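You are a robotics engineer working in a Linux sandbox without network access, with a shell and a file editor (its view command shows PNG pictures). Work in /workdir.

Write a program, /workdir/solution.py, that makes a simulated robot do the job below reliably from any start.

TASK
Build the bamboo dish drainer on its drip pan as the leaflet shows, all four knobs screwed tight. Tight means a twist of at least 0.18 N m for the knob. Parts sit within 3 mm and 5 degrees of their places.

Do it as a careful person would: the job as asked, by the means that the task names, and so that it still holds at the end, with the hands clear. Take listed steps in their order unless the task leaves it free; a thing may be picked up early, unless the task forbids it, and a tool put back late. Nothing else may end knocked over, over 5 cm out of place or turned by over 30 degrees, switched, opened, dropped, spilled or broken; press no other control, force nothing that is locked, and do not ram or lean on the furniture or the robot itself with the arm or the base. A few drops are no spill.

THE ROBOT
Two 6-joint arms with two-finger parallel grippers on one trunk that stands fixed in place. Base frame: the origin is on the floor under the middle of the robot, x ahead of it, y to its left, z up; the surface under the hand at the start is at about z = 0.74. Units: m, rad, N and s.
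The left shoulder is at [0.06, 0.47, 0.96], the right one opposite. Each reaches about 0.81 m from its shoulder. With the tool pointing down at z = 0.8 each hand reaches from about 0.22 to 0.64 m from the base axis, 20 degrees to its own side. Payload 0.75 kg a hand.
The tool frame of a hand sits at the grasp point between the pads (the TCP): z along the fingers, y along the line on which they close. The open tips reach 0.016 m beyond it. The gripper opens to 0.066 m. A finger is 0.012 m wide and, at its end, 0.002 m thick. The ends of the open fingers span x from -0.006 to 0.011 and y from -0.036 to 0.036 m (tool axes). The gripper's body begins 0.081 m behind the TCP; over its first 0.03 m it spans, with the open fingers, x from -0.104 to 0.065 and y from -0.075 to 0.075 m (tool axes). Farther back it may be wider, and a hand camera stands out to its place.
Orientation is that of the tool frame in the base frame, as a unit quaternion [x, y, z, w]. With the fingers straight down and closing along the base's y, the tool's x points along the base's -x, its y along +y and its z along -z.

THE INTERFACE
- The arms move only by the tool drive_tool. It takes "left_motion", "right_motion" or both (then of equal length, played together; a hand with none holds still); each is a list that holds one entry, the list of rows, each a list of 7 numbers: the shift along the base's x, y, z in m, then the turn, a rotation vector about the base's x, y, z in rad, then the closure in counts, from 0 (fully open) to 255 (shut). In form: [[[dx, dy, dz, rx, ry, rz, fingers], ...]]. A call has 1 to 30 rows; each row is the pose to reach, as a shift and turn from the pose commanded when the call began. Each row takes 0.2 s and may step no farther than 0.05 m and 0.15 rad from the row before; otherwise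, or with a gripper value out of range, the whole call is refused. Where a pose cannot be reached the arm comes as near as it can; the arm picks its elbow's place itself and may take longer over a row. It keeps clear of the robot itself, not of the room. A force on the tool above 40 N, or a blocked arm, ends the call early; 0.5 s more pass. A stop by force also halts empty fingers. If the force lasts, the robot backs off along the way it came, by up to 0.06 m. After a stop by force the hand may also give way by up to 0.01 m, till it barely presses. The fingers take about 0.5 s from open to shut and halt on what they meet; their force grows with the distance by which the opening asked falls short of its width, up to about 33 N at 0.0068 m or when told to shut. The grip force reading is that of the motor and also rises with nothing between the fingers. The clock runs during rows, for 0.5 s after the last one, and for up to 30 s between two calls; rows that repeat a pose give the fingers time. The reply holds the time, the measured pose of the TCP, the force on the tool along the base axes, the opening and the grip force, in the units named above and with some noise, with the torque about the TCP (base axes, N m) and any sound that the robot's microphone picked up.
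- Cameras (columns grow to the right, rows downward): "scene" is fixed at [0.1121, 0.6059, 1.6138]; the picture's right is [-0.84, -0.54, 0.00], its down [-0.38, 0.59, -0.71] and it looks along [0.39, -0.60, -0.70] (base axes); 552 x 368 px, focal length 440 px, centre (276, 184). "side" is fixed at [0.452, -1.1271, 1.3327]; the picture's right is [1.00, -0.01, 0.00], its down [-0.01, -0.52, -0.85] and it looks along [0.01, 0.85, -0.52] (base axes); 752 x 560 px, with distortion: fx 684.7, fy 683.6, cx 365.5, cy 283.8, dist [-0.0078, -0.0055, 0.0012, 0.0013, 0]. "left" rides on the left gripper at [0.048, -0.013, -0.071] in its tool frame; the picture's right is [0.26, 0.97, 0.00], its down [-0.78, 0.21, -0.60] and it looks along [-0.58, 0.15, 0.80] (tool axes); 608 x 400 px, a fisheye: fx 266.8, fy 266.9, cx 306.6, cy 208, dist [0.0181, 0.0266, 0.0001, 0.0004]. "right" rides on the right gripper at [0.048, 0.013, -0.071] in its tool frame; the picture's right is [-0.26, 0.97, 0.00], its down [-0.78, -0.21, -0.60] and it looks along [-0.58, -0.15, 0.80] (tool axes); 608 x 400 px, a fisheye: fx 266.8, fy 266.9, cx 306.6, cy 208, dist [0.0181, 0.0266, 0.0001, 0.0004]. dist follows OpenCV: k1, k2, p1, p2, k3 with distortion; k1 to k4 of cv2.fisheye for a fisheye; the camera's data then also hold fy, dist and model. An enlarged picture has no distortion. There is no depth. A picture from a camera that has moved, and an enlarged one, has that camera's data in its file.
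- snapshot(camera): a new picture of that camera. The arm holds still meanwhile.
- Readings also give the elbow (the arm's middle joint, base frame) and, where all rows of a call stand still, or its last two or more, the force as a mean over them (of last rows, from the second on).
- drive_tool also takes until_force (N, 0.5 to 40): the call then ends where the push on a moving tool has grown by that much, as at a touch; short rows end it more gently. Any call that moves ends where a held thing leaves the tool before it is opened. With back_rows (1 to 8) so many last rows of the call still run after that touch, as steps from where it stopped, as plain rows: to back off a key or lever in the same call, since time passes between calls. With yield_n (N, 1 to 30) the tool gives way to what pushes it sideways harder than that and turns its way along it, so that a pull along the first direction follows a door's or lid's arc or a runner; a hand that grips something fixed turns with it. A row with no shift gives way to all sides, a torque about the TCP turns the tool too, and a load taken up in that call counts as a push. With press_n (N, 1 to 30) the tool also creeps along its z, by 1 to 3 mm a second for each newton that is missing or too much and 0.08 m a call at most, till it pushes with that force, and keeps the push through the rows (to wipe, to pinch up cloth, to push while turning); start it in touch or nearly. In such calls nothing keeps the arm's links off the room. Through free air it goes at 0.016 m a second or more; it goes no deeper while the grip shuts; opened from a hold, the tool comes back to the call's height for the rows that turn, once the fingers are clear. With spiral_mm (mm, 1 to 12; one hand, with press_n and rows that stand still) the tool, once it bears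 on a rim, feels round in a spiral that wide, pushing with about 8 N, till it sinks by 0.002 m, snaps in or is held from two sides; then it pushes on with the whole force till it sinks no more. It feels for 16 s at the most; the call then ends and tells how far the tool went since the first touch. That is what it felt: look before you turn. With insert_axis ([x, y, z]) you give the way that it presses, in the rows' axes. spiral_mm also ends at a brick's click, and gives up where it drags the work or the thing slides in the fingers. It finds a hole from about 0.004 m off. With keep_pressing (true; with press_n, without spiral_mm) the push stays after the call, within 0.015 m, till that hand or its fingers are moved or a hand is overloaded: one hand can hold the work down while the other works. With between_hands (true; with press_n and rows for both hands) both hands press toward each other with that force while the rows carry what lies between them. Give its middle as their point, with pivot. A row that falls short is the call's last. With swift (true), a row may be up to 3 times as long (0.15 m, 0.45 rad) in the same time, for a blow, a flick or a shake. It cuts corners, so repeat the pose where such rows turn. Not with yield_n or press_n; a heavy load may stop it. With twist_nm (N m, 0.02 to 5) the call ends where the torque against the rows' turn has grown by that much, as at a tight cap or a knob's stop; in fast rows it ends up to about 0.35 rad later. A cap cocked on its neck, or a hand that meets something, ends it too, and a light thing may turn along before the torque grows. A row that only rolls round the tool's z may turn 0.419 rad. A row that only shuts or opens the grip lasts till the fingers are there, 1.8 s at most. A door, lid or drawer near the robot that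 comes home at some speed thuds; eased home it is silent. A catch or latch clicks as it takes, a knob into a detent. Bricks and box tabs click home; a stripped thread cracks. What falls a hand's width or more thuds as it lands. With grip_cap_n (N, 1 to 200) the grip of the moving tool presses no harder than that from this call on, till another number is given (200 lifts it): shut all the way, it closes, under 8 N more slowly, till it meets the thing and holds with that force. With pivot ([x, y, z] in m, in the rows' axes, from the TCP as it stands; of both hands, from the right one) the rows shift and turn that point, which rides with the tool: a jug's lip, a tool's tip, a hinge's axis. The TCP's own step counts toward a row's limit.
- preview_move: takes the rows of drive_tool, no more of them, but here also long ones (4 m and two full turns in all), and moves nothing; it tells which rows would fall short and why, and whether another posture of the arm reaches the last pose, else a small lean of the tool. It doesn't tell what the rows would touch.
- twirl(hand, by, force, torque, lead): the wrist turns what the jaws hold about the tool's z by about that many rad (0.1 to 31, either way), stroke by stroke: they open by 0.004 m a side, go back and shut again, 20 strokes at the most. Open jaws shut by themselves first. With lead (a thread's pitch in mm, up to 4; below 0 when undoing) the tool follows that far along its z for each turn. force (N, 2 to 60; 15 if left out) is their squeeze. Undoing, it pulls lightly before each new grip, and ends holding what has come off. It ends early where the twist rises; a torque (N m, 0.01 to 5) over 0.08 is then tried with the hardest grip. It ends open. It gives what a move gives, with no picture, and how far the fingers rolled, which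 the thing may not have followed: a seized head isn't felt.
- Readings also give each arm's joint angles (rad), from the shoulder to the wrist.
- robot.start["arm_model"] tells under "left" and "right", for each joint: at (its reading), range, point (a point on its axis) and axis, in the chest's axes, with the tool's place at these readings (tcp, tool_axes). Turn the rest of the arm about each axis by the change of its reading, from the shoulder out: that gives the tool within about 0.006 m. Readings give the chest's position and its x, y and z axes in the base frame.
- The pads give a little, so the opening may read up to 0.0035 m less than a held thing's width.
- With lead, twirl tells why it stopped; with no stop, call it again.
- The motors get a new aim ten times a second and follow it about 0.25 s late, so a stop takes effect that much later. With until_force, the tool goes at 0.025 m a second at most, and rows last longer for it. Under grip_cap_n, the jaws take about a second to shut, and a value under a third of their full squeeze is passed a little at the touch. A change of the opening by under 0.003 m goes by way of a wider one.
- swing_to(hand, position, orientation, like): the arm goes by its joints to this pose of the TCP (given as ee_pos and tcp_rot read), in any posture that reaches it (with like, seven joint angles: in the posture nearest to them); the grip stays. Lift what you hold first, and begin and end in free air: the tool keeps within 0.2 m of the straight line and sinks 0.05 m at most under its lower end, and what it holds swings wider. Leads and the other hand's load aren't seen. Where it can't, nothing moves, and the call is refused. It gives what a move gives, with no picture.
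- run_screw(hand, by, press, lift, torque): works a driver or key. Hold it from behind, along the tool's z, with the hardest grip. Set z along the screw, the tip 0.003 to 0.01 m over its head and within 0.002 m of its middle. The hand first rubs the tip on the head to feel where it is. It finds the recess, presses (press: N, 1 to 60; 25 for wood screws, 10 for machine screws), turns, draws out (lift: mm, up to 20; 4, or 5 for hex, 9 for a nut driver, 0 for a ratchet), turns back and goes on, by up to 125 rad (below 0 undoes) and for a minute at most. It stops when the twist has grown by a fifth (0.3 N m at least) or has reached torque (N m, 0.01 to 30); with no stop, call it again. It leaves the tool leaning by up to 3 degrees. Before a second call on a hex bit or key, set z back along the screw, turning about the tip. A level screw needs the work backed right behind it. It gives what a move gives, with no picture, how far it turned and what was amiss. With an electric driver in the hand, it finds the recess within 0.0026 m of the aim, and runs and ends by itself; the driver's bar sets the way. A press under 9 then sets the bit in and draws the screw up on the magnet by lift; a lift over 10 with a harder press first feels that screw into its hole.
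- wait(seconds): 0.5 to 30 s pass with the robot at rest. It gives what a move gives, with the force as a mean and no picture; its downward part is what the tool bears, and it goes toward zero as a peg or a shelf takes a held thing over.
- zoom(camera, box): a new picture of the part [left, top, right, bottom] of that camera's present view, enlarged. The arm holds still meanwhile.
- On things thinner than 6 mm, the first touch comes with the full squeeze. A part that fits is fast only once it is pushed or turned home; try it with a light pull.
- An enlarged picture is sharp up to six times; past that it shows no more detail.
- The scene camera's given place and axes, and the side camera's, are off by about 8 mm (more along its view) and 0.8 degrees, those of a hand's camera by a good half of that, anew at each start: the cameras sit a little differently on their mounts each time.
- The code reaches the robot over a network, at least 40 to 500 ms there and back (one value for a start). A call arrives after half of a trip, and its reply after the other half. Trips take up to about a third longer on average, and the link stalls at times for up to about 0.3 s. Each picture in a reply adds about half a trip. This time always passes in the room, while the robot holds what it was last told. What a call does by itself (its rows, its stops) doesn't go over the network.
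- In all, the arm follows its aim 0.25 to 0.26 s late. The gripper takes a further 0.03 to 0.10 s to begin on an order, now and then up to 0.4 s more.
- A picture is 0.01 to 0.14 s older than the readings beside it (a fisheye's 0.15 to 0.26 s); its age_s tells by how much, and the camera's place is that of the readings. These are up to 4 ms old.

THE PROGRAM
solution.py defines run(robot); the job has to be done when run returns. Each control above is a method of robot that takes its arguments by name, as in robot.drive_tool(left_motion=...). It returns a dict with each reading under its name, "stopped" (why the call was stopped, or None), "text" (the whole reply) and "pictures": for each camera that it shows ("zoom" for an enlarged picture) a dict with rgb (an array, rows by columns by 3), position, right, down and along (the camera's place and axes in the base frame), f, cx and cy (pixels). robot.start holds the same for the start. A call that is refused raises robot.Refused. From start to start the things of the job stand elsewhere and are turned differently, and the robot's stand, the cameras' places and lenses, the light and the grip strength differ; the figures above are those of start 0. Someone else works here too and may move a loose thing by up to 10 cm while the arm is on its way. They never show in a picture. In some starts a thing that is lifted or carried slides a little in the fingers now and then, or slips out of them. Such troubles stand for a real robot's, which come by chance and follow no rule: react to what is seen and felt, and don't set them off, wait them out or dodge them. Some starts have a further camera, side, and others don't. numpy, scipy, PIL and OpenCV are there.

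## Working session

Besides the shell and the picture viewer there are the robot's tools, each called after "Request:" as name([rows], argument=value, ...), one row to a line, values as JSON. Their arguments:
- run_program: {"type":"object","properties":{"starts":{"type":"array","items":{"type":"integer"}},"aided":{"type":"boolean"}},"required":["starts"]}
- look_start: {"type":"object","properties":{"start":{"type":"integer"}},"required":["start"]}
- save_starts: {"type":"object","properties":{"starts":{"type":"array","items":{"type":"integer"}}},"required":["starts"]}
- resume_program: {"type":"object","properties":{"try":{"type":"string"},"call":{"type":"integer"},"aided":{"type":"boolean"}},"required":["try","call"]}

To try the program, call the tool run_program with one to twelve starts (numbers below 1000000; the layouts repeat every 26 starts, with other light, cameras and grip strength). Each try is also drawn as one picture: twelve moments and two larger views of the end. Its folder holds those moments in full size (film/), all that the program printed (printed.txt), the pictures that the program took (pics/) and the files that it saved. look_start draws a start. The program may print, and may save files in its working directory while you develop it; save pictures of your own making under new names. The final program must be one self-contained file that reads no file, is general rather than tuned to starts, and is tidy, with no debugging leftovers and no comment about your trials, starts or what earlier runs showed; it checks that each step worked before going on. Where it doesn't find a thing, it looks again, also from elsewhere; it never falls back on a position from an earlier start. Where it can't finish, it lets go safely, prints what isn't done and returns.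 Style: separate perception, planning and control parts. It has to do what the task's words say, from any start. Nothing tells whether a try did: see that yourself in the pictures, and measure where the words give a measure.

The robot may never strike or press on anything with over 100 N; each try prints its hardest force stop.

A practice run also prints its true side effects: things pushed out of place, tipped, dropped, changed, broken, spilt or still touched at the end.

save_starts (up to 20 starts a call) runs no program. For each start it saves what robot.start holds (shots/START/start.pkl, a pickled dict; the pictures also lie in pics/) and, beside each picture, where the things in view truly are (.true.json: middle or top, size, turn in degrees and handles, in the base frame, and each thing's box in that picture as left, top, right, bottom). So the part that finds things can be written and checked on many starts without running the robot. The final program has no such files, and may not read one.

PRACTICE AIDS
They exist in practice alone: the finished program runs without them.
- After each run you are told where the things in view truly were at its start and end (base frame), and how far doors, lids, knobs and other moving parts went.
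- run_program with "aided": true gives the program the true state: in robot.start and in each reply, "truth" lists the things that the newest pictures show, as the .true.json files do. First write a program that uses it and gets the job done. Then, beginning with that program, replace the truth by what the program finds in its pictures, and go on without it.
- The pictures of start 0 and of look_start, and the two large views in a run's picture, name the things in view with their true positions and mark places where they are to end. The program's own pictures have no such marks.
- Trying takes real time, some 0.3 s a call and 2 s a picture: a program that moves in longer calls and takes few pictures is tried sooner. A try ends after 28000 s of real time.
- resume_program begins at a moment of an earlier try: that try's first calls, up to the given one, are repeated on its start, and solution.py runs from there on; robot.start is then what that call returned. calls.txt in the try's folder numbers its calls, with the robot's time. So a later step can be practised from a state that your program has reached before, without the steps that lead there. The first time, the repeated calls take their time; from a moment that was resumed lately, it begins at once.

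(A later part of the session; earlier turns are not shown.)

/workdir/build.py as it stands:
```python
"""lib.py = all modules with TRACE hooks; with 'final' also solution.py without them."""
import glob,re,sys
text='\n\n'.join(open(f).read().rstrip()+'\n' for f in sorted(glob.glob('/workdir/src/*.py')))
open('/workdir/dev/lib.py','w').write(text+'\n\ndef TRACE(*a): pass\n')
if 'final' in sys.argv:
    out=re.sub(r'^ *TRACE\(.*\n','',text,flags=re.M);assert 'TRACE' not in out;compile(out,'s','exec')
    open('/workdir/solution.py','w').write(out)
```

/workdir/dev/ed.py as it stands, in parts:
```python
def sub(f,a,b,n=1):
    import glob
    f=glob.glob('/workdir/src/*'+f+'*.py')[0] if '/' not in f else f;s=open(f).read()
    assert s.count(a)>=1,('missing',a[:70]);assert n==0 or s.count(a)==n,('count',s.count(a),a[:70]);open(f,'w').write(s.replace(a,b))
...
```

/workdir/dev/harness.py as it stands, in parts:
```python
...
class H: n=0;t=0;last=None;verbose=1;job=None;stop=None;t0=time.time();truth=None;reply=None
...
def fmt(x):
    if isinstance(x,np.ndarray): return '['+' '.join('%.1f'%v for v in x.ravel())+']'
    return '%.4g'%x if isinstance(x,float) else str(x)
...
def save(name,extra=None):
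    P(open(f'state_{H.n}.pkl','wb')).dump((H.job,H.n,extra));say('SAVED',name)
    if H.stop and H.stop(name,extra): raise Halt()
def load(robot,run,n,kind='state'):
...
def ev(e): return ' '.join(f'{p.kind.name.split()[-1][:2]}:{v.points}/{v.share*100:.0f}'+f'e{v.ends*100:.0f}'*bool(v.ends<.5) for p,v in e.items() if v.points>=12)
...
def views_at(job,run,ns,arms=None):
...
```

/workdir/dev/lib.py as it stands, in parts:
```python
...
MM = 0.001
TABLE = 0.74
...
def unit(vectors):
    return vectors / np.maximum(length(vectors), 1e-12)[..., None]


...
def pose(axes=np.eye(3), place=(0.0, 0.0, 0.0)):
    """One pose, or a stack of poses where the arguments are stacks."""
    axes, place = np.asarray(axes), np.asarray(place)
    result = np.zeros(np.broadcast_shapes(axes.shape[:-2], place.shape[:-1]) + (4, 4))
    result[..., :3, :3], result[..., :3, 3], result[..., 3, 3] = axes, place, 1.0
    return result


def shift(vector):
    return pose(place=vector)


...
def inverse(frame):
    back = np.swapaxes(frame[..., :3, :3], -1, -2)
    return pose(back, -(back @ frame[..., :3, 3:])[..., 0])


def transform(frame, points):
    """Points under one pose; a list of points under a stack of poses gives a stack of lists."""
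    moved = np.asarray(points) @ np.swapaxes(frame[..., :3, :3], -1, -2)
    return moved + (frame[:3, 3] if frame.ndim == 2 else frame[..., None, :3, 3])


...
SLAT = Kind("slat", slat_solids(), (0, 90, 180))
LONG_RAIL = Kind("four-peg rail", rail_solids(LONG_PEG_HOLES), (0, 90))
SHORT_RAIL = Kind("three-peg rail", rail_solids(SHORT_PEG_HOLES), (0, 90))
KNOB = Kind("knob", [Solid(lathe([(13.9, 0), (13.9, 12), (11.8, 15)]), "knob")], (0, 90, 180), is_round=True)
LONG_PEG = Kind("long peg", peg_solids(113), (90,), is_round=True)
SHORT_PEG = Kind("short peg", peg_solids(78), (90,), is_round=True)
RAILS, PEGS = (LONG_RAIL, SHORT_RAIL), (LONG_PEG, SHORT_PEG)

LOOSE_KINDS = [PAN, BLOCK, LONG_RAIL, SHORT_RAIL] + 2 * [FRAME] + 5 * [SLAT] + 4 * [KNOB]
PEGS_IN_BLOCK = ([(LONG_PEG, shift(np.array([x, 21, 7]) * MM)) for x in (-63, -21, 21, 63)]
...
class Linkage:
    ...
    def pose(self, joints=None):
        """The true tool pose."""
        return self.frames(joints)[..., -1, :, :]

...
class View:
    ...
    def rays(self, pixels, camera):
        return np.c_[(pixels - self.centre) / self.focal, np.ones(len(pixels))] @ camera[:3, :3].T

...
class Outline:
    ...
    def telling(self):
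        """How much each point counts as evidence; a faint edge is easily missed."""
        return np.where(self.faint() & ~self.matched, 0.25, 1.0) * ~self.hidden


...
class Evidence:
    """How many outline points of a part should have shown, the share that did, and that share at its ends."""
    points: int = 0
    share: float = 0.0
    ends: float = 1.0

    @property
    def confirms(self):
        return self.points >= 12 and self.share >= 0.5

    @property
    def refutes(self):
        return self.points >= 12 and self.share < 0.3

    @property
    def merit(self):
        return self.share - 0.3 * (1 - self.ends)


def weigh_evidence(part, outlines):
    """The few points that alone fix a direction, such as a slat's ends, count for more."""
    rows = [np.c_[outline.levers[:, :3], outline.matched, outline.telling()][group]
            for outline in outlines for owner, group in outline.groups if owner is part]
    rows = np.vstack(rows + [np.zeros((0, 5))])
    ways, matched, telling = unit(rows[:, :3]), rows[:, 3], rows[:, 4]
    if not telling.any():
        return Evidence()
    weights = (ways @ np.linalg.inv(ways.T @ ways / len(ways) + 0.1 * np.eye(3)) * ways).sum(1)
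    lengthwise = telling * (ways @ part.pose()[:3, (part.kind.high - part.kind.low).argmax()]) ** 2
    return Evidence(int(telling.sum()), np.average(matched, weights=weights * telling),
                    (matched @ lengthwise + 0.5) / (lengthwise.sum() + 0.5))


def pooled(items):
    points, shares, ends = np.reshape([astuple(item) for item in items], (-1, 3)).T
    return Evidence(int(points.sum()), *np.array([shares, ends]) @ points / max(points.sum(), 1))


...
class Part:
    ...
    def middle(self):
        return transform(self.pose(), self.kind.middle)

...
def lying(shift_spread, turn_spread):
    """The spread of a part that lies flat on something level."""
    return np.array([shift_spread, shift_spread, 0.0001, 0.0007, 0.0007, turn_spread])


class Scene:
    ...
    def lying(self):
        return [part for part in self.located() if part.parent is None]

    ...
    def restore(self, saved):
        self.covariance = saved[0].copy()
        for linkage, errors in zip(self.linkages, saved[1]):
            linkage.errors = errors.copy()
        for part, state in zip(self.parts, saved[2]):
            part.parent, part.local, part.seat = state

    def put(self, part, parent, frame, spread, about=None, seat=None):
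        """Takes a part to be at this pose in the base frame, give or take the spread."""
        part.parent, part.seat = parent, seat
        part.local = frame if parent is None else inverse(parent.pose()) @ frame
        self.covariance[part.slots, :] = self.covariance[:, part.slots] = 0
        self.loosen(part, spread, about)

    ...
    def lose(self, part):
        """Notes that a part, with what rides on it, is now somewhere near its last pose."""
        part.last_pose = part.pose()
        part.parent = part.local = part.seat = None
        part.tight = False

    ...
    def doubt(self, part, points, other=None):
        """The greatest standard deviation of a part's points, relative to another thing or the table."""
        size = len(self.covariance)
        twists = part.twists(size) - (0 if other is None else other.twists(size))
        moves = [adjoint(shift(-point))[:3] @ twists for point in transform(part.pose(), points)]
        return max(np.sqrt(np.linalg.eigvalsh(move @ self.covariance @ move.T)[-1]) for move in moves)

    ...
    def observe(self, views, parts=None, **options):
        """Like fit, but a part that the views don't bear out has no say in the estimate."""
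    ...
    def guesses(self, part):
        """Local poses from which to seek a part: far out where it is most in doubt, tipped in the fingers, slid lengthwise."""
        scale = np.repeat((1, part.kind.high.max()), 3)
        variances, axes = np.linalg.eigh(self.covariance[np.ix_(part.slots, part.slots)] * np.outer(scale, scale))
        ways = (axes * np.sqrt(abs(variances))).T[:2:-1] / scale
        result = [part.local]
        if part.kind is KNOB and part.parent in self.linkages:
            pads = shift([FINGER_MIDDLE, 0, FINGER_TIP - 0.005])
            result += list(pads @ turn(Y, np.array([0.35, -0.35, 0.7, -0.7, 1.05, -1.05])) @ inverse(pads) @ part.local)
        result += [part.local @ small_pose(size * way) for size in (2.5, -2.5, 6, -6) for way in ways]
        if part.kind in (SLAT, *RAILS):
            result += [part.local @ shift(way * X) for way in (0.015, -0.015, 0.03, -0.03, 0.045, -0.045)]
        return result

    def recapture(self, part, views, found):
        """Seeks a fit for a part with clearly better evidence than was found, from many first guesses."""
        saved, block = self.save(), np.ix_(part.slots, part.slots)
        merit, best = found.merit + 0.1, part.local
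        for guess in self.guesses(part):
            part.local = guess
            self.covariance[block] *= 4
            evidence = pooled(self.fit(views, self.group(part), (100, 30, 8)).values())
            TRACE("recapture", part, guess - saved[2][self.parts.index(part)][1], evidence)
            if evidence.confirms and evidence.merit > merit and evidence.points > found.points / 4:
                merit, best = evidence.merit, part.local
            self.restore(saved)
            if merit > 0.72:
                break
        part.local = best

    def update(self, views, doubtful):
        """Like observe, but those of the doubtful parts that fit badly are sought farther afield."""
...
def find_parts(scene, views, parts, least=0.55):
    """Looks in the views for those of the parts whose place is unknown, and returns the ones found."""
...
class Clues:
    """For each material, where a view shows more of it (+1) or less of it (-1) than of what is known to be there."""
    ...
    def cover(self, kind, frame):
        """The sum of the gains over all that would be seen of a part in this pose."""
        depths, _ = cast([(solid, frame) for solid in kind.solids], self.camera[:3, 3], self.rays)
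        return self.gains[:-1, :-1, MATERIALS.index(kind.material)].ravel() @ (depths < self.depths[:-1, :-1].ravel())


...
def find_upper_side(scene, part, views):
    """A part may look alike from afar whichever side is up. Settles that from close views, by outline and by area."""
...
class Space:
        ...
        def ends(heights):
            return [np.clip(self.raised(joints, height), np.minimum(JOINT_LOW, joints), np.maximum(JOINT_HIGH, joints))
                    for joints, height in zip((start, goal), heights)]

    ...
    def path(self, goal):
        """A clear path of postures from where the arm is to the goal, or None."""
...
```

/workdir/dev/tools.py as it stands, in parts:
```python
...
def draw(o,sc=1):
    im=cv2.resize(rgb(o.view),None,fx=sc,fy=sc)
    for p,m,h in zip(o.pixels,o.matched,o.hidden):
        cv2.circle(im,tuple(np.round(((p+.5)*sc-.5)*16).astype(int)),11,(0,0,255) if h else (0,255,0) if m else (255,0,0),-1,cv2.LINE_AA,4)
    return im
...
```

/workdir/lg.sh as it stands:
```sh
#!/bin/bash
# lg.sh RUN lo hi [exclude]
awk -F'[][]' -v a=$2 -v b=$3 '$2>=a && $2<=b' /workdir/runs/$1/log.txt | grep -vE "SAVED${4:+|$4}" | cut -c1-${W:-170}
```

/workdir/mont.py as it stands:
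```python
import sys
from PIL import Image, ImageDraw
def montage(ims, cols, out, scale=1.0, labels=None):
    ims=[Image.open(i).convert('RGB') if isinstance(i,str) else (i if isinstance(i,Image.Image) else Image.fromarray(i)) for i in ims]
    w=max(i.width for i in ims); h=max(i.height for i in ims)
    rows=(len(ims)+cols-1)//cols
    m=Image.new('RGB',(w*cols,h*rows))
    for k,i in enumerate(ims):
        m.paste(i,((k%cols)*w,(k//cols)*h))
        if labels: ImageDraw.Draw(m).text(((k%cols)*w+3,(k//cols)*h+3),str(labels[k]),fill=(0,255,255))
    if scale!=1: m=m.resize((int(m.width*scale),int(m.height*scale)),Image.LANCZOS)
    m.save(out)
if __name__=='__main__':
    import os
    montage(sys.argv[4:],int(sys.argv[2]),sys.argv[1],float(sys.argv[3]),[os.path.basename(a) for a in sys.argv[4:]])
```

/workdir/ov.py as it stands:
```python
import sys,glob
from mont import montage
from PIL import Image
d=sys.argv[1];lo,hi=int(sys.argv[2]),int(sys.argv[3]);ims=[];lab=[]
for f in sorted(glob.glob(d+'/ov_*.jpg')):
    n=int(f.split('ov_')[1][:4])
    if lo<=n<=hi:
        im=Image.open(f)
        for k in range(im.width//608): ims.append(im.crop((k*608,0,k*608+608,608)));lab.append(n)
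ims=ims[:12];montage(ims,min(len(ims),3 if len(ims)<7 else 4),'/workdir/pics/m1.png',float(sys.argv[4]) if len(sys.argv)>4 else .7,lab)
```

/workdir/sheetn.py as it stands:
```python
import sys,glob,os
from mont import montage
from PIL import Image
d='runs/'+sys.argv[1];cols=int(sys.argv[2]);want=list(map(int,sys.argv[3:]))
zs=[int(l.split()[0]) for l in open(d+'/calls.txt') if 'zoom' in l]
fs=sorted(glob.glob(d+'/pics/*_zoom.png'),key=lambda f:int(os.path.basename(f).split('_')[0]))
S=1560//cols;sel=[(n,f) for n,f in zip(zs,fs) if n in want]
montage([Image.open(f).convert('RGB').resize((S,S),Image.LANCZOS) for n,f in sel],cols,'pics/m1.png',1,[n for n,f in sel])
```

View /workdir/pics/m1.png

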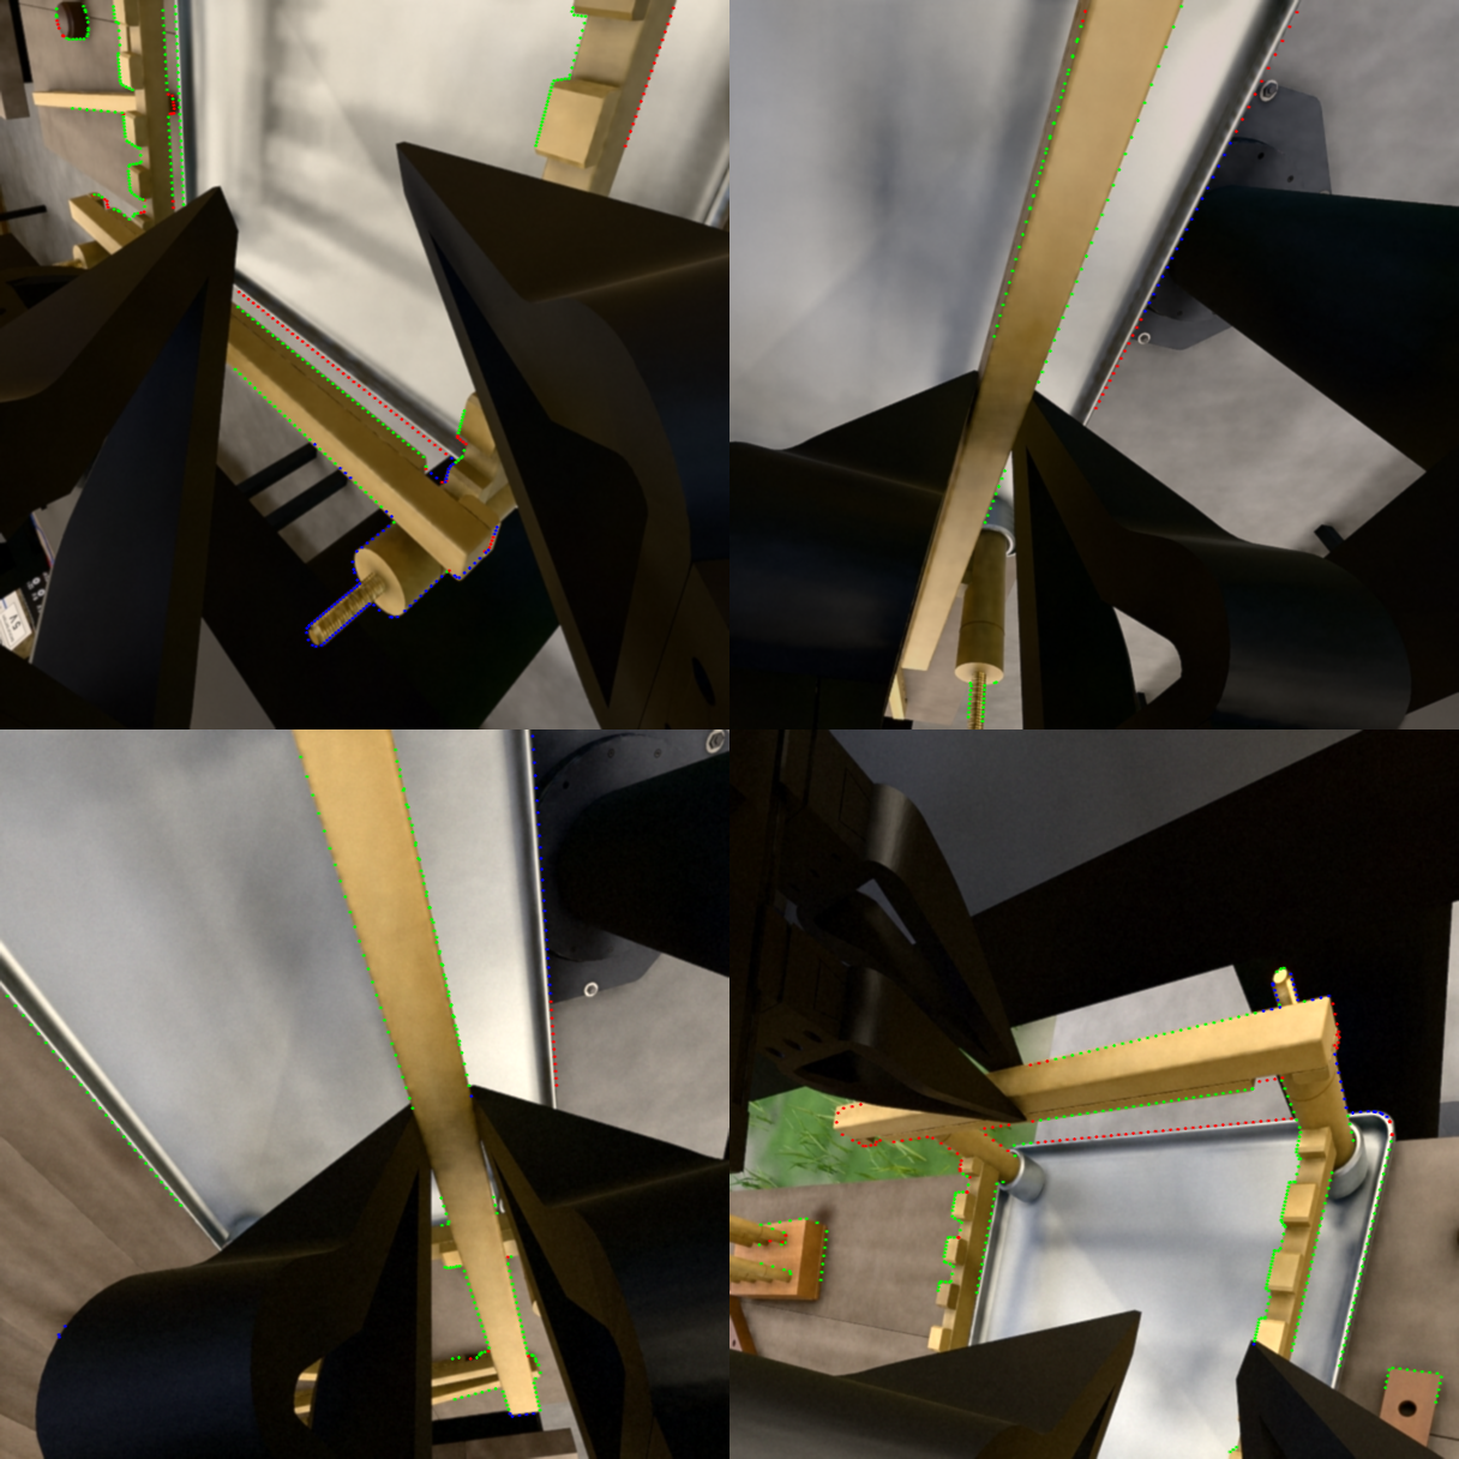

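```bash
cd /workdir/dev && cat ed.py && cat > u2.py <<'E'
import sys; sys.path.insert(0,'/workdir/dev')
from harness import *
import re
lib.TRACE=lambda *a:None
we=lib.weigh_evidence;T={}
def spy(part,outlines):
    rows=np.vstack([np.c_[o.levers[:,:3],o.matched,o.telling()][g] for o in outlines for w,g in o.groups if w is part]+[np.zeros((0,5))])
    T[part]=float(rows[:,3]@(rows[:,4]*(unit(rows[:,:3])@part.pose()[:3,0])**2)) if len(rows) else 0
    return we(part,outlines)
lib.weigh_evidence=spy
rng=np.random.default_rng(int(sys.argv[1]));cases=[('043_start278',284,0),('041_start181',237,0)] if sys.argv[1]=='0' else []
for d in sorted(glob.glob('/workdir/runs/041_*'))[int(sys.argv[1])::2]:
    name='';ns=[]
    for l in open(d+'/log.txt'):
        if ' OP ' in l: name=l.split()[3]
        m=re.match(r'\[(\d+)\] +sighted',l)
        if m and name in('slat','four-peg','three-peg'): ns.append(int(m[1]))
    cases+=[(d.split('/')[-1],int(n),rng.choice([-1,1])*rng.uniform(.01,.04)) for n in rng.choice(ns,7,replace=False)]
for run,n,dx in cases:
    job,(arms,doubtful)=load(None,run,n,'look');s=job.scene;p=doubtful[0]
    V=views_at(job,run,(n-1,n),arms);sv=s.save()
    s.observe(V);true=p.local;t0=T[p];s.restore(sv)
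    p.local=p.local@shift(dx*X);sv=s.save()
    e1=s.observe(V)[p];t1=T[p];s.restore(sv)
    e=s.update(V,doubtful)[p]
    print(run[-3:],n,p.kind.name[:4],'dx %3.0f -> err %5.1f | tips true %4.1f wrong %4.1f final %4.1f | ends %.2f %.2f doubt %.1f'%(dx*1e3,(inverse(true)@p.local)[0,3]*1e3,t0,t1,T[p],e1.ends,e.ends,s.doubt(p,np.zeros((1,3)),s.pan)*1e3),flush=True)
E
export OMP_NUM_THREADS=1 OPENBLAS_NUM_THREADS=1; python3 u2.py 0 > /tmp/u0.txt & python3 u2.py 1 > /tmp/u1.txt; wait; cat /tmp/u0.txt /tmp/u1.txt | awk '{e=$8<0?-$8:$8; if(e<3){ok++; t=t" "$15} else print} END{print ok" recovered; tips:"t}'
```

```text
def sub(f,a,b,n=1):
    import glob
    f=glob.glob('/workdir/src/*'+f+'*.py')[0] if '/' not in f else f;s=open(f).read()
    assert s.count(a)>=1,('missing',a[:70]);assert n==0 or s.count(a)==n,('count',s.count(a),a[:70]);open(f,'w').write(s.replace(a,b))
def between(f,a,b,new):
    """replace from a up to (not including) b; b=None: to the end"""
    import glob
    f=glob.glob('/workdir/src/*'+f+'*.py')[0] if '/' not in f else f;s=open(f).read();assert s.count(a)==1,(s.count(a),a)
    i=s.index(a);j=len(s) if b is None else s.index(b,i+len(a));open(f,'w').write(s[:i]+new+s[j:])
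278 284 slat dx   0 -> err -29.8 | tips true  1.1 wrong  1.1 final  0.2 | ends 0.25 0.45 doubt 0.4
181 237 slat dx   0 -> err -44.2 | tips true  0.0 wrong  0.0 final  0.0 | ends 0.06 0.35 doubt 3.4
176 328 slat dx -11 -> err -10.7 | tips true  0.9 wrong  5.6 final  5.6 | ends 0.70 0.70 doubt 0.3
176 423 thre dx  36 -> err  65.3 | tips true 29.3 wrong  0.1 final 11.6 | ends 0.01 0.26 doubt 0.3
208 280 slat dx  28 -> err   6.8 | tips true  7.8 wrong  0.0 final  2.2 | ends 0.14 0.46 doubt 1.8
208 325 slat dx  40 -> err  10.2 | tips true  2.9 wrong  0.0 final  9.6 | ends 0.02 0.83 doubt 0.2
208 226 slat dx -39 -> err   5.7 | tips true 14.4 wrong  0.0 final  0.8 | ends 0.02 0.66 doubt 0.3
208 222 slat dx -32 -> err -23.2 | tips true  6.4 wrong  1.8 final  1.8 | ends 0.48 0.48 doubt 0.8
213 281 slat dx  20 -> err  13.0 | tips true  1.5 wrong  0.7 final 21.2 | ends 0.04 0.94 doubt 1.0
213 247 slat dx  20 -> err  15.8 | tips true 13.7 wrong  0.0 final 25.4 | ends 0.02 0.90 doubt 0.6
213 265 slat dx  29 -> err  11.6 | tips true  3.8 wrong  2.3 final 22.0 | ends 0.06 0.98 doubt 1.1
213 372 slat dx -35 -> err -21.7 | tips true  6.8 wrong  0.1 final  0.9 | ends 0.23 0.27 doubt 0.7
213 376 slat dx -34 -> err -48.5 | tips true  3.6 wrong  0.0 final  0.0 | ends 0.08 0.24 doubt 0.3
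216 211 slat dx -16 -> err -16.3 | tips true  1.4 wrong  0.0 final  0.0 | ends 0.45 0.45 doubt 3.0
219 272 slat dx  38 -> err  -6.6 | tips true  0.9 wrong  0.0 final  0.0 | ends 0.07 0.42 doubt 0.3
219 242 slat dx -33 -> err -30.1 | tips true  6.6 wrong  0.0 final  0.0 | ends 0.55 0.55 doubt 3.0
223 377 slat dx -39 -> err   4.6 | tips true  0.8 wrong  0.0 final  0.6 | ends 0.22 0.53 doubt 0.3
181 241 slat dx  33 -> err  44.7 | tips true  0.0 wrong  6.0 final  6.0 | ends 1.00 1.00 doubt 0.4
210 358 thre dx  39 -> err  39.0 | tips true 31.4 wrong  0.0 final  0.0 | ends 0.01 0.01 doubt 0.3
210 283 slat dx  39 -> err  38.1 | tips true  9.5 wrong  0.0 final  0.0 | ends 0.61 0.61 doubt 3.4
215 406 slat dx  36 -> err  36.0 | tips true 13.9 wrong  0.0 final  0.0 | ends 0.24 0.48 doubt 3.4
215 274 slat dx  35 -> err  20.3 | tips true  0.6 wrong  0.0 final  0.5 | ends 0.10 0.47 doubt 1.7
215 233 slat dx -35 -> err -79.5 | tips true  1.4 wrong  0.0 final  0.0 | ends 0.20 0.49 doubt 0.4
218 235 slat dx  36 -> err   9.4 | tips true  6.9 wrong  4.0 final  2.0 | ends 0.31 1.00 doubt 1.2
218 269 slat dx -18 -> err -63.3 | tips true  6.7 wrong  0.1 final  0.0 | ends 0.07 1.00 doubt 0.2
218 327 slat dx -29 -> err -27.9 | tips true 13.6 wrong  0.0 final  0.0 | ends 1.00 1.00 doubt 3.4
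222 180 slat dx -30 -> err -26.0 | tips true  1.5 wrong  0.2 final  0.1 | ends 0.04 0.06 doubt 2.2
224 209 slat dx  18 -> err  24.9 | tips true  5.5 wrong  3.1 final  3.1 | ends 0.39 0.39 doubt 0.4
224 182 slat dx -21 -> err -20.4 | tips true  5.6 wrong  0.4 final  0.4 | ends 0.51 0.51 doubt 0.5
224 274 slat dx -30 -> err -29.0 | tips true 20.3 wrong  0.0 final  0.0 | ends 0.52 0.52 doubt 3.0
56 recovered; tips: final final final final final final final final final final final final final final final final final final final final final final final final final final final final final final final final final final final final final final final final final final final final final final final final final final final final final final final final
```

```bash
cd /workdir/dev && cat /tmp/u0.txt /tmp/u1.txt | awk '{e=$8<0?-$8:$8; if(e<3) print $16}' | sort -n | tr '\n' ' '; cd ..; ./lg.sh 041_start213 240 300 "recapture|lowered" | cut -c1-170; python3 ov.py runs/041_start213 247 265 .62
```

```text
0.2 0.4 0.4 1.1 2.1 2.5 3.7 5.9 6.2 6.3 6.5 6.5 7.3 7.8 8.2 8.9 9.3 9.5 9.6 9.8 9.8 10.0 10.4 10.6 11.0 11.7 12.1 12.3 12.3 12.4 13.0 13.1 13.4 14.8 14.9 15.0 15.2 15.2 15.4 20.5 23.1 25.1 28.9 30.3 30.4 31.3 31.9 34.5 35.2 36.9 37.3 39.1 43.5 45.1 50.5 56.1 [243]    look pa:128/84 fr:108/88 fr:215/94 sl:132/95 sl:49/100 sl:88/67 sl:68/99 sl:110/96 kn:26/68 kn:24/73 kn:37/94 kn:29/84
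[243]    sighted: in hand [0.1 0.4 1.1 -14.5 5.4 -3.3] doubt 5.29 off [1.2 -1.8 13.8 1.2 -1.7 13.0]
[247]    look pa:84/55e14 ra:69/49e40 fr:110/92 fr:233/99 sl:164/99 sl:75/100 sl:137/79 sl:76/100 sl:108/97 kn:44/100
[247]    sighted: in hand [0.2 -0.3 -0.5 12.3 -6.3 4.6] doubt 1.95 off [-0.4 -4.6 36.0 -0.3 -2.7 33.4]
[251]    look pa:113/59e45 fr:113/85 fr:229/98 sl:151/97 sl:47/100 sl:90/79 sl:69/98 sl:99/99 kn:26/68 kn:24/73 kn:37/95 kn:29/87
[251]    sighted: in hand [-0.1 -0.1 -0.1 -0.9 0.4 -0.8] doubt 1.79 off [2.3 1.0 20.2 2.3 0.9 21.3]
[255]    look pa:96/47e9 ra:70/47e40 fr:105/96 fr:225/95 sl:150/88e27 sl:68/100 sl:93/71 sl:63/100 sl:101/98 kn:45/95
[255]    sighted: in hand [0.1 0.1 0.0 -6.2 0.9 -0.1] doubt 1.59 off [-2.4 -0.4 20.9 -2.5 -0.9 20.1]
[259]    look pa:119/71 fr:123/90 fr:235/98 sl:151/91 sl:50/100 sl:87/74 sl:71/97 sl:104/99 kn:26/68 kn:23/76 kn:37/95 kn:29/84
[259]    sighted: in hand [-0.0 -0.1 -0.0 1.2 -0.7 0.4] doubt 1.53 off [0.6 1.1 20.9 0.6 1.1 22.4]
[259] SETBACK the slat doesn't go in
[261] OP leg slat (0.43,-0.11,177) ('(0.43,-0.11,177)', 0, None) t 427 real 728 cpu 69
[265]    look pa:108/34e26 fr:49/85 fr:290/98 sl:166/98 sl:183/78 sl:105/97 sl:116/98 kn:33/100 kn:14/100
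[265]    sighted: in hand [0.5 0.1 2.2 13.1 -7.0 -2.0] doubt 1.47 off [-0.9 -0.5 29.9 -0.8 0.6 27.3]
[269]    look pa:119/67 fr:129/89 fr:231/99 sl:150/95 sl:50/100 sl:93/74 sl:71/98 sl:101/98 kn:26/68 kn:24/77 kn:37/95 kn:29/84
[269]    sighted: in hand [-0.7 -0.4 -0.6 7.5 -0.8 2.4] doubt 0.60 off [-0.3 1.6 20.3 -0.3 1.7 19.9]
[277]    look pa:130/68 fr:124/95 fr:235/97 sl:147/90 sl:49/100 sl:95/76 sl:69/95 sl:128/93 kn:26/71 kn:24/77 kn:37/95 kn:29/84
[277]    sighted: in hand [-0.5 0.0 -2.5 -12.9 28.8 -12.4] doubt 4.70 off [-0.7 -0.6 16.4 -0.8 -3.0 21.9]
[281]    look pa:84/51e11 ra:67/47e45 fr:113/95 fr:229/97 sl:149/94 sl:67/100 sl:107/66 sl:66/100 sl:99/98 kn:45/100
[281]    sighted: in hand [0.0 0.1 0.3 -2.3 0.6 -0.5] doubt 3.00 off [-1.5 -0.0 21.6 -1.5 -0.4 23.6]
[285]    look pa:109/69 fr:116/89 fr:237/96 sl:144/96 sl:50/100 sl:94/69 sl:71/97 sl:96/97 kn:26/68 kn:23/76 kn:37/94 kn:28/83
[285]    sighted: in hand [0.1 -0.2 -0.2 1.8 -8.5 6.2] doubt 2.35 off [0.5 -1.0 23.4 0.6 0.2 21.0]
[289]    look pa:82/55e13 ra:71/51e42 fr:109/95 fr:233/99 sl:163/96 sl:79/100 sl:141/75 sl:74/98 sl:109/97 kn:44/100
[289]    sighted: in hand [0.0 0.0 0.2 0.8 0.5 -0.5] doubt 1.70 off [1.3 -1.7 31.6 1.3 -2.3 31.2]
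[293]    look pa:132/67 fr:97/93 fr:256/99 sl:233/90 sl:185/88 sl:46/100 sl:206/100 kn:36/100
[293]    sighted: in hand [0.3 0.0 0.0 -3.5 -10.6 6.8] doubt 0.31 off [0.6 -0.8 26.1 0.7 0.1 23.3]
```

View /workdir/pics/m1.png

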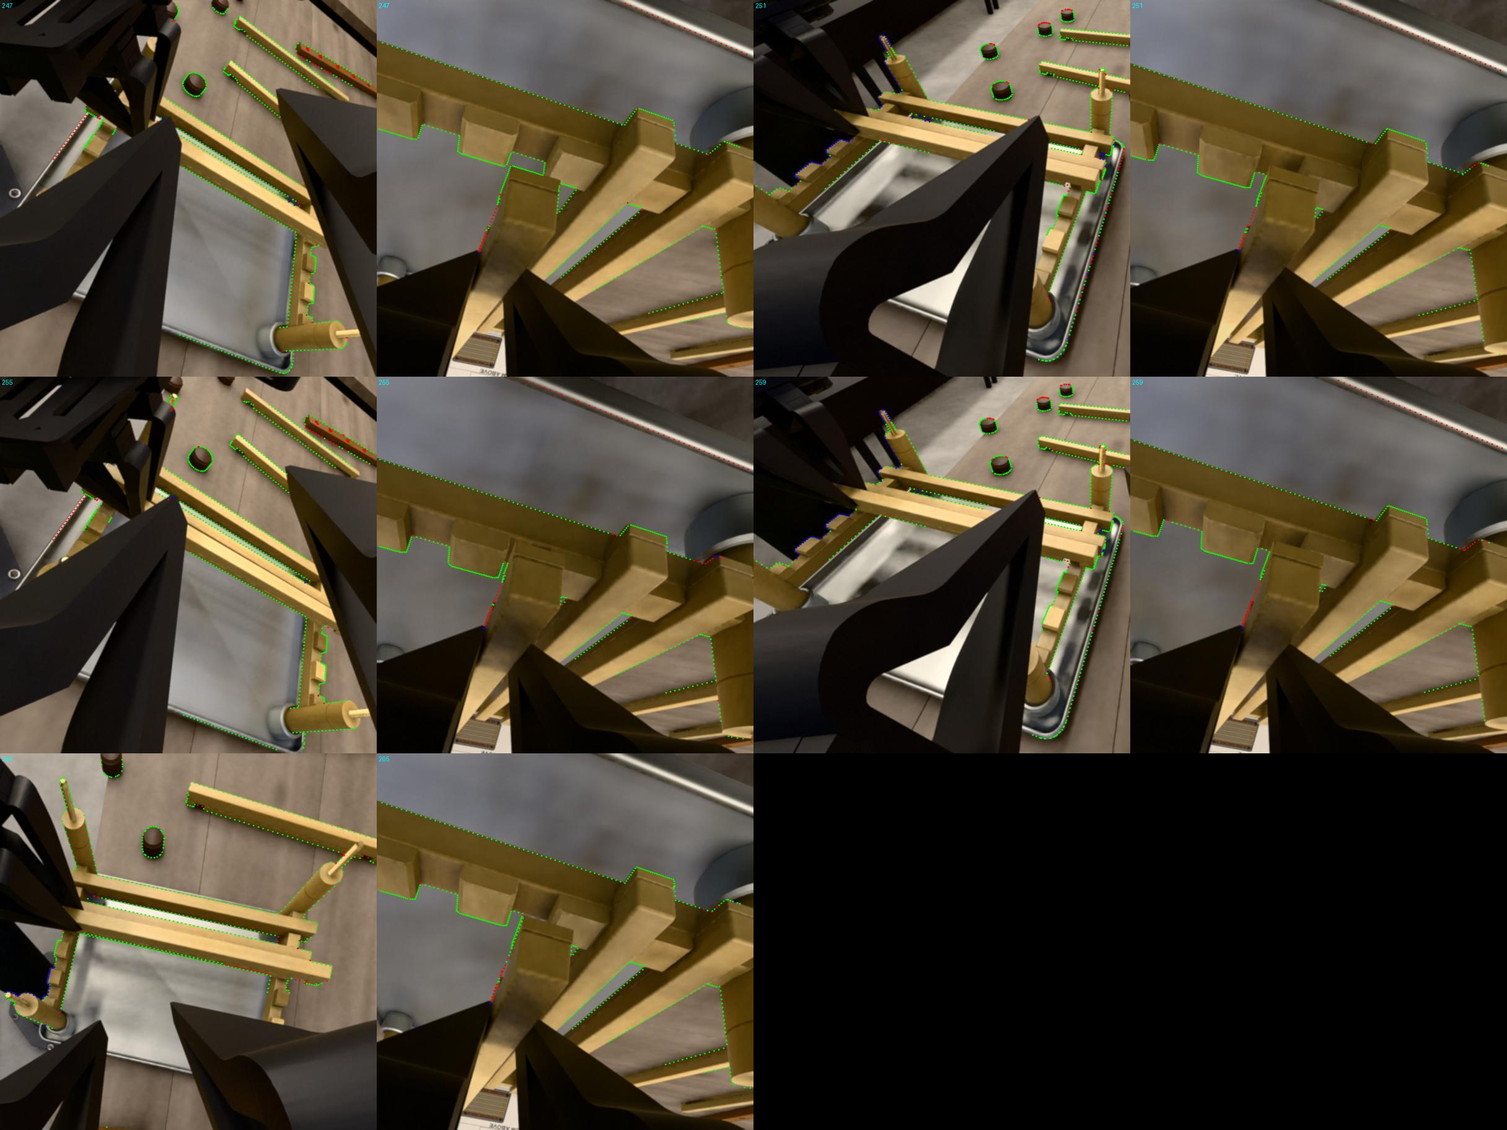

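```bash
cd /workdir && grep -n "SLAT, \*RAILS\|Evidence(" src/*.py; cd dev && python3 - <<'E'
from ed import *
sub('b_kit','RAILS, PEGS = (LONG_RAIL, SHORT_RAIL), (LONG_PEG, SHORT_PEG)\n','RAILS, PEGS = (LONG_RAIL, SHORT_RAIL), (LONG_PEG, SHORT_PEG)\nBARS = (SLAT, *RAILS)\n')
sub('d_perc','''    """How many outline points of a part should have shown, the share that did, and that share at its ends."""
    points: int = 0
    share: float = 0.0
    ends: float = 1.0
''','''    """How many outline points of a part should have shown, the share that did, and the share and number that did at its ends."""
    points: int = 0
    share: float = 0.0
    ends: float = 1.0
    end_points: float = 0.0
''')
sub('d_perc','''                    (matched @ lengthwise + 0.5) / (lengthwise.sum() + 0.5))''','''                    (matched @ lengthwise + 0.5) / (lengthwise.sum() + 0.5), matched @ lengthwise)''')
sub('d_perc','''    points, shares, ends = np.reshape([astuple(item) for item in items], (-1, 3)).T
    return Evidence(int(points.sum()), *np.array([shares, ends]) @ points / max(points.sum(), 1))''','''    points, shares, ends, end_points = np.reshape([astuple(item) for item in items], (-1, 4)).T
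    return Evidence(int(points.sum()), *np.array([shares, ends]) @ points / max(points.sum(), 1), end_points.sum())''')
sub('d_perc','        if part.kind in (SLAT, *RAILS):\n            result += [part.local @ shift','        if part.kind in BARS:\n            result += [part.local @ shift')
sub('d_perc','''        """Seeks a fit for a part with clearly better evidence than was found, from many first guesses."""
        saved, block = self.save(), np.ix_(part.slots, part.slots)
''','''        """Seeks a fit for a part with clearly better evidence than was found, from many first guesses.

        A bar is taken to have slid far along its length only if its ends show in the new place.
        """
        saved, block, before = self.save(), np.ix_(part.slots, part.slots), part.local
''')
sub('d_perc','''            if evidence.confirms and evidence.merit > merit and evidence.points > found.points / 4:
''','''            has_slid = part.kind in BARS and abs((inverse(before) @ part.local)[0, 3]) > 0.008
            is_founded = evidence.confirms and evidence.points > found.points / 4 and evidence.end_points >= 2 * has_slid
            if is_founded and evidence.merit > merit:
''')
E
cd .. && python3 build.py && cd dev && cat > u3.py <<'E'
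import sys; sys.path.insert(0,'/workdir/dev')
from harness import *
ims=[]
def tr(tag,*a):
    if tag=='fit': H.last=a[0]
    if tag=='side': print('  side',fmt(a[0].pose()[2,:3]),a[1].points,round(a[1].share,2),[int(c.cover(SLAT,a[0].pose())) for c in C]);ims.extend(draw(o) for o in H.last)
lib.TRACE=tr
job,_=load(None,'043_start273',234);s=job.scene;L=job.hands.arms[1]
V=views_at(job,'042_start273',(213,215,217),[L]*3)
for p in s.parts:
    if p.kind in(SLAT,KNOB): s.lose(p)
c=V[1].pose();pl=(c[:3,3]+c[:3,2]*(TABLE-c[2,3])/c[2,2])[:2];print(pl)
p=find_parts(s,V[:2],[p for p in s.parts if p.kind is SLAT][:1],.3)[0]
print(ev(s.update(V,[p])),p.middle())
l=p.local;p.local=None;C=[Clues(v,s) for v in V[1:]];p.local=l
find_upper_side(s,p,V[1:]);print(p.pose()[2,:3])
montage(ims,4,'/workdir/pics/m1.png',.62)
E
python3 u3.py
```

```text
src/d_perception.py:268:        return Evidence()
src/d_perception.py:271:    return Evidence(int(telling.sum()), np.average(matched, weights=weights * telling),
src/d_perception.py:277:    return Evidence(int(points.sum()), *np.array([shares, ends]) @ points / max(points.sum(), 1))
src/d_perception.py:531:        if part.kind in (SLAT, *RAILS):
[0.434 0.46 ]
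ra:13/100 sl:503/99 [0.411 0.368 0.748]
  side [0.0 0.0 1.0] 366 0.99 [2398, 6497]
  side [-0.0 1.0 -0.0] 340 0.5 [1932, 6074]
  side [0.0 -0.0 -1.0] 452 0.95 [2383, 6361]
  side [0.0 -1.0 0.0] 358 0.4 [1860, 5387]
[0. 0. 1.]
```

View /workdir/pics/m1.png

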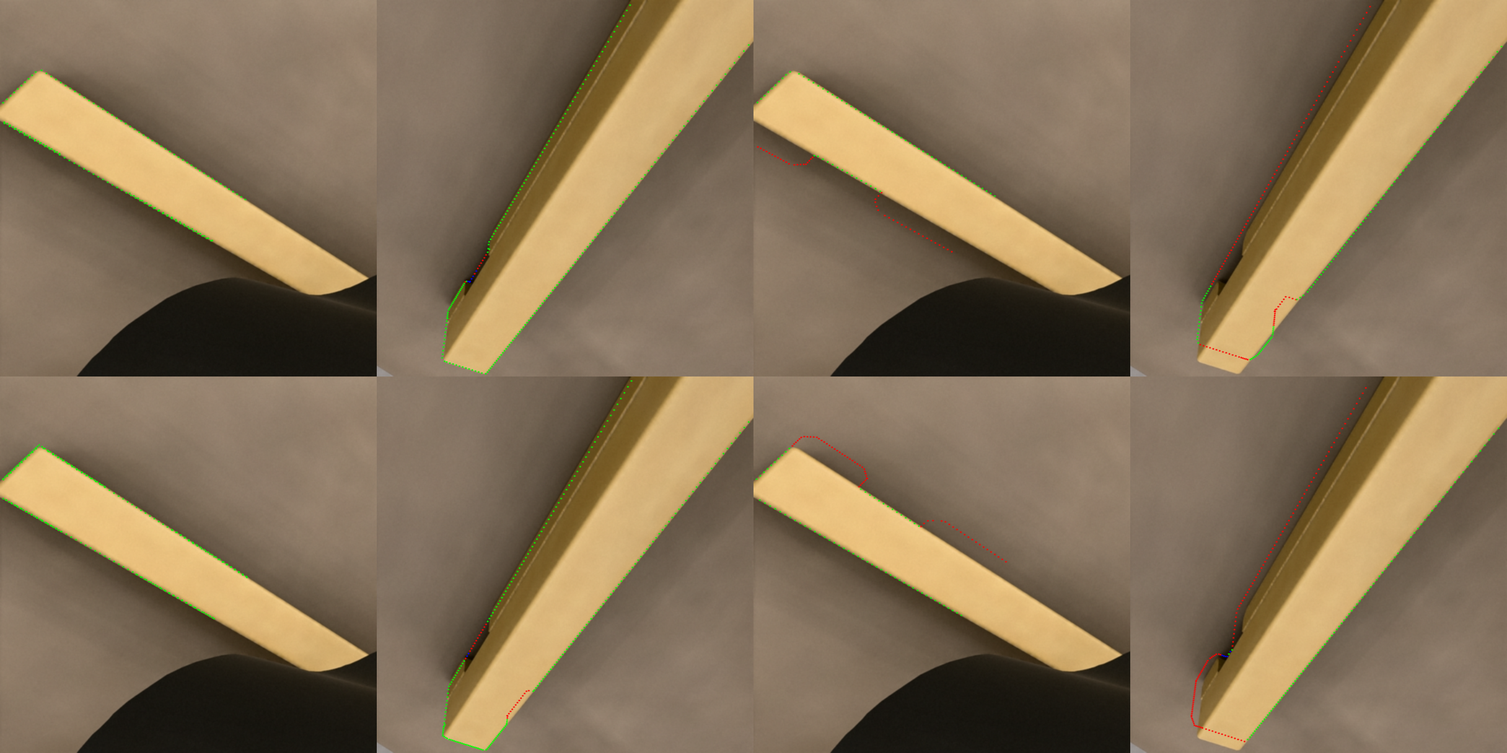

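```bash
cd /workdir/dev && cat >> u3.py <<'E'
lib.TRACE=lambda *a:None
for v in V[1:]:
    c=v.pose();r=v.rays(np.array([v.size/2]),c)[0];q=c[:3,3]+r*(TABLE+.008-c[2,3])/r[2];print('aimed at slat x',mm(transform(inverse(p.pose()),q)))
sv=s.save()
for dx in (-30,-20,-10,10,20,30):
    out=[]
    for pre in (0,1):
        s.restore(sv);s.put(p,None,p.local@shift(dx*MM*X),lying(.003,.01))
        if pre: s.update(V[1:],[p])
        find_upper_side(s,p,V[1:]);out+=[fmt(p.pose()[2,:3]),mm(transform(inverse(sv[2][s.parts.index(p)][1]),p.middle()))[0]]
    print(dx,out)
E
python3 u3.py | tail -8; cd ..; python3 sheetn.py 042_start273 4 172 182 183 187 188 199 200 208
```

```text
aimed at slat x [101.4  -0.6   7.9]
aimed at slat x [83.9 -1.9  7.9]
-30 ['[0.0 -0.0 -1.0]', np.float64(-27.1), '[0.0 0.0 1.0]', np.float64(-0.2)]
-20 ['[0.0 -0.0 -1.0]', np.float64(-19.7), '[0.0 0.0 1.0]', np.float64(-0.2)]
-10 ['[0.0 -0.0 -1.0]', np.float64(-9.7), '[0.0 0.0 1.0]', np.float64(-0.1)]
10 ['[0.0 0.0 1.0]', np.float64(2.9), '[0.0 0.0 1.0]', np.float64(1.4)]
20 ['[0.0 -0.0 -1.0]', np.float64(20.3), '[0.0 0.0 1.0]', np.float64(0.1)]
30 ['[0.0 -0.0 -1.0]', np.float64(30.0), '[0.0 0.0 1.0]', np.float64(29.8)]
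```

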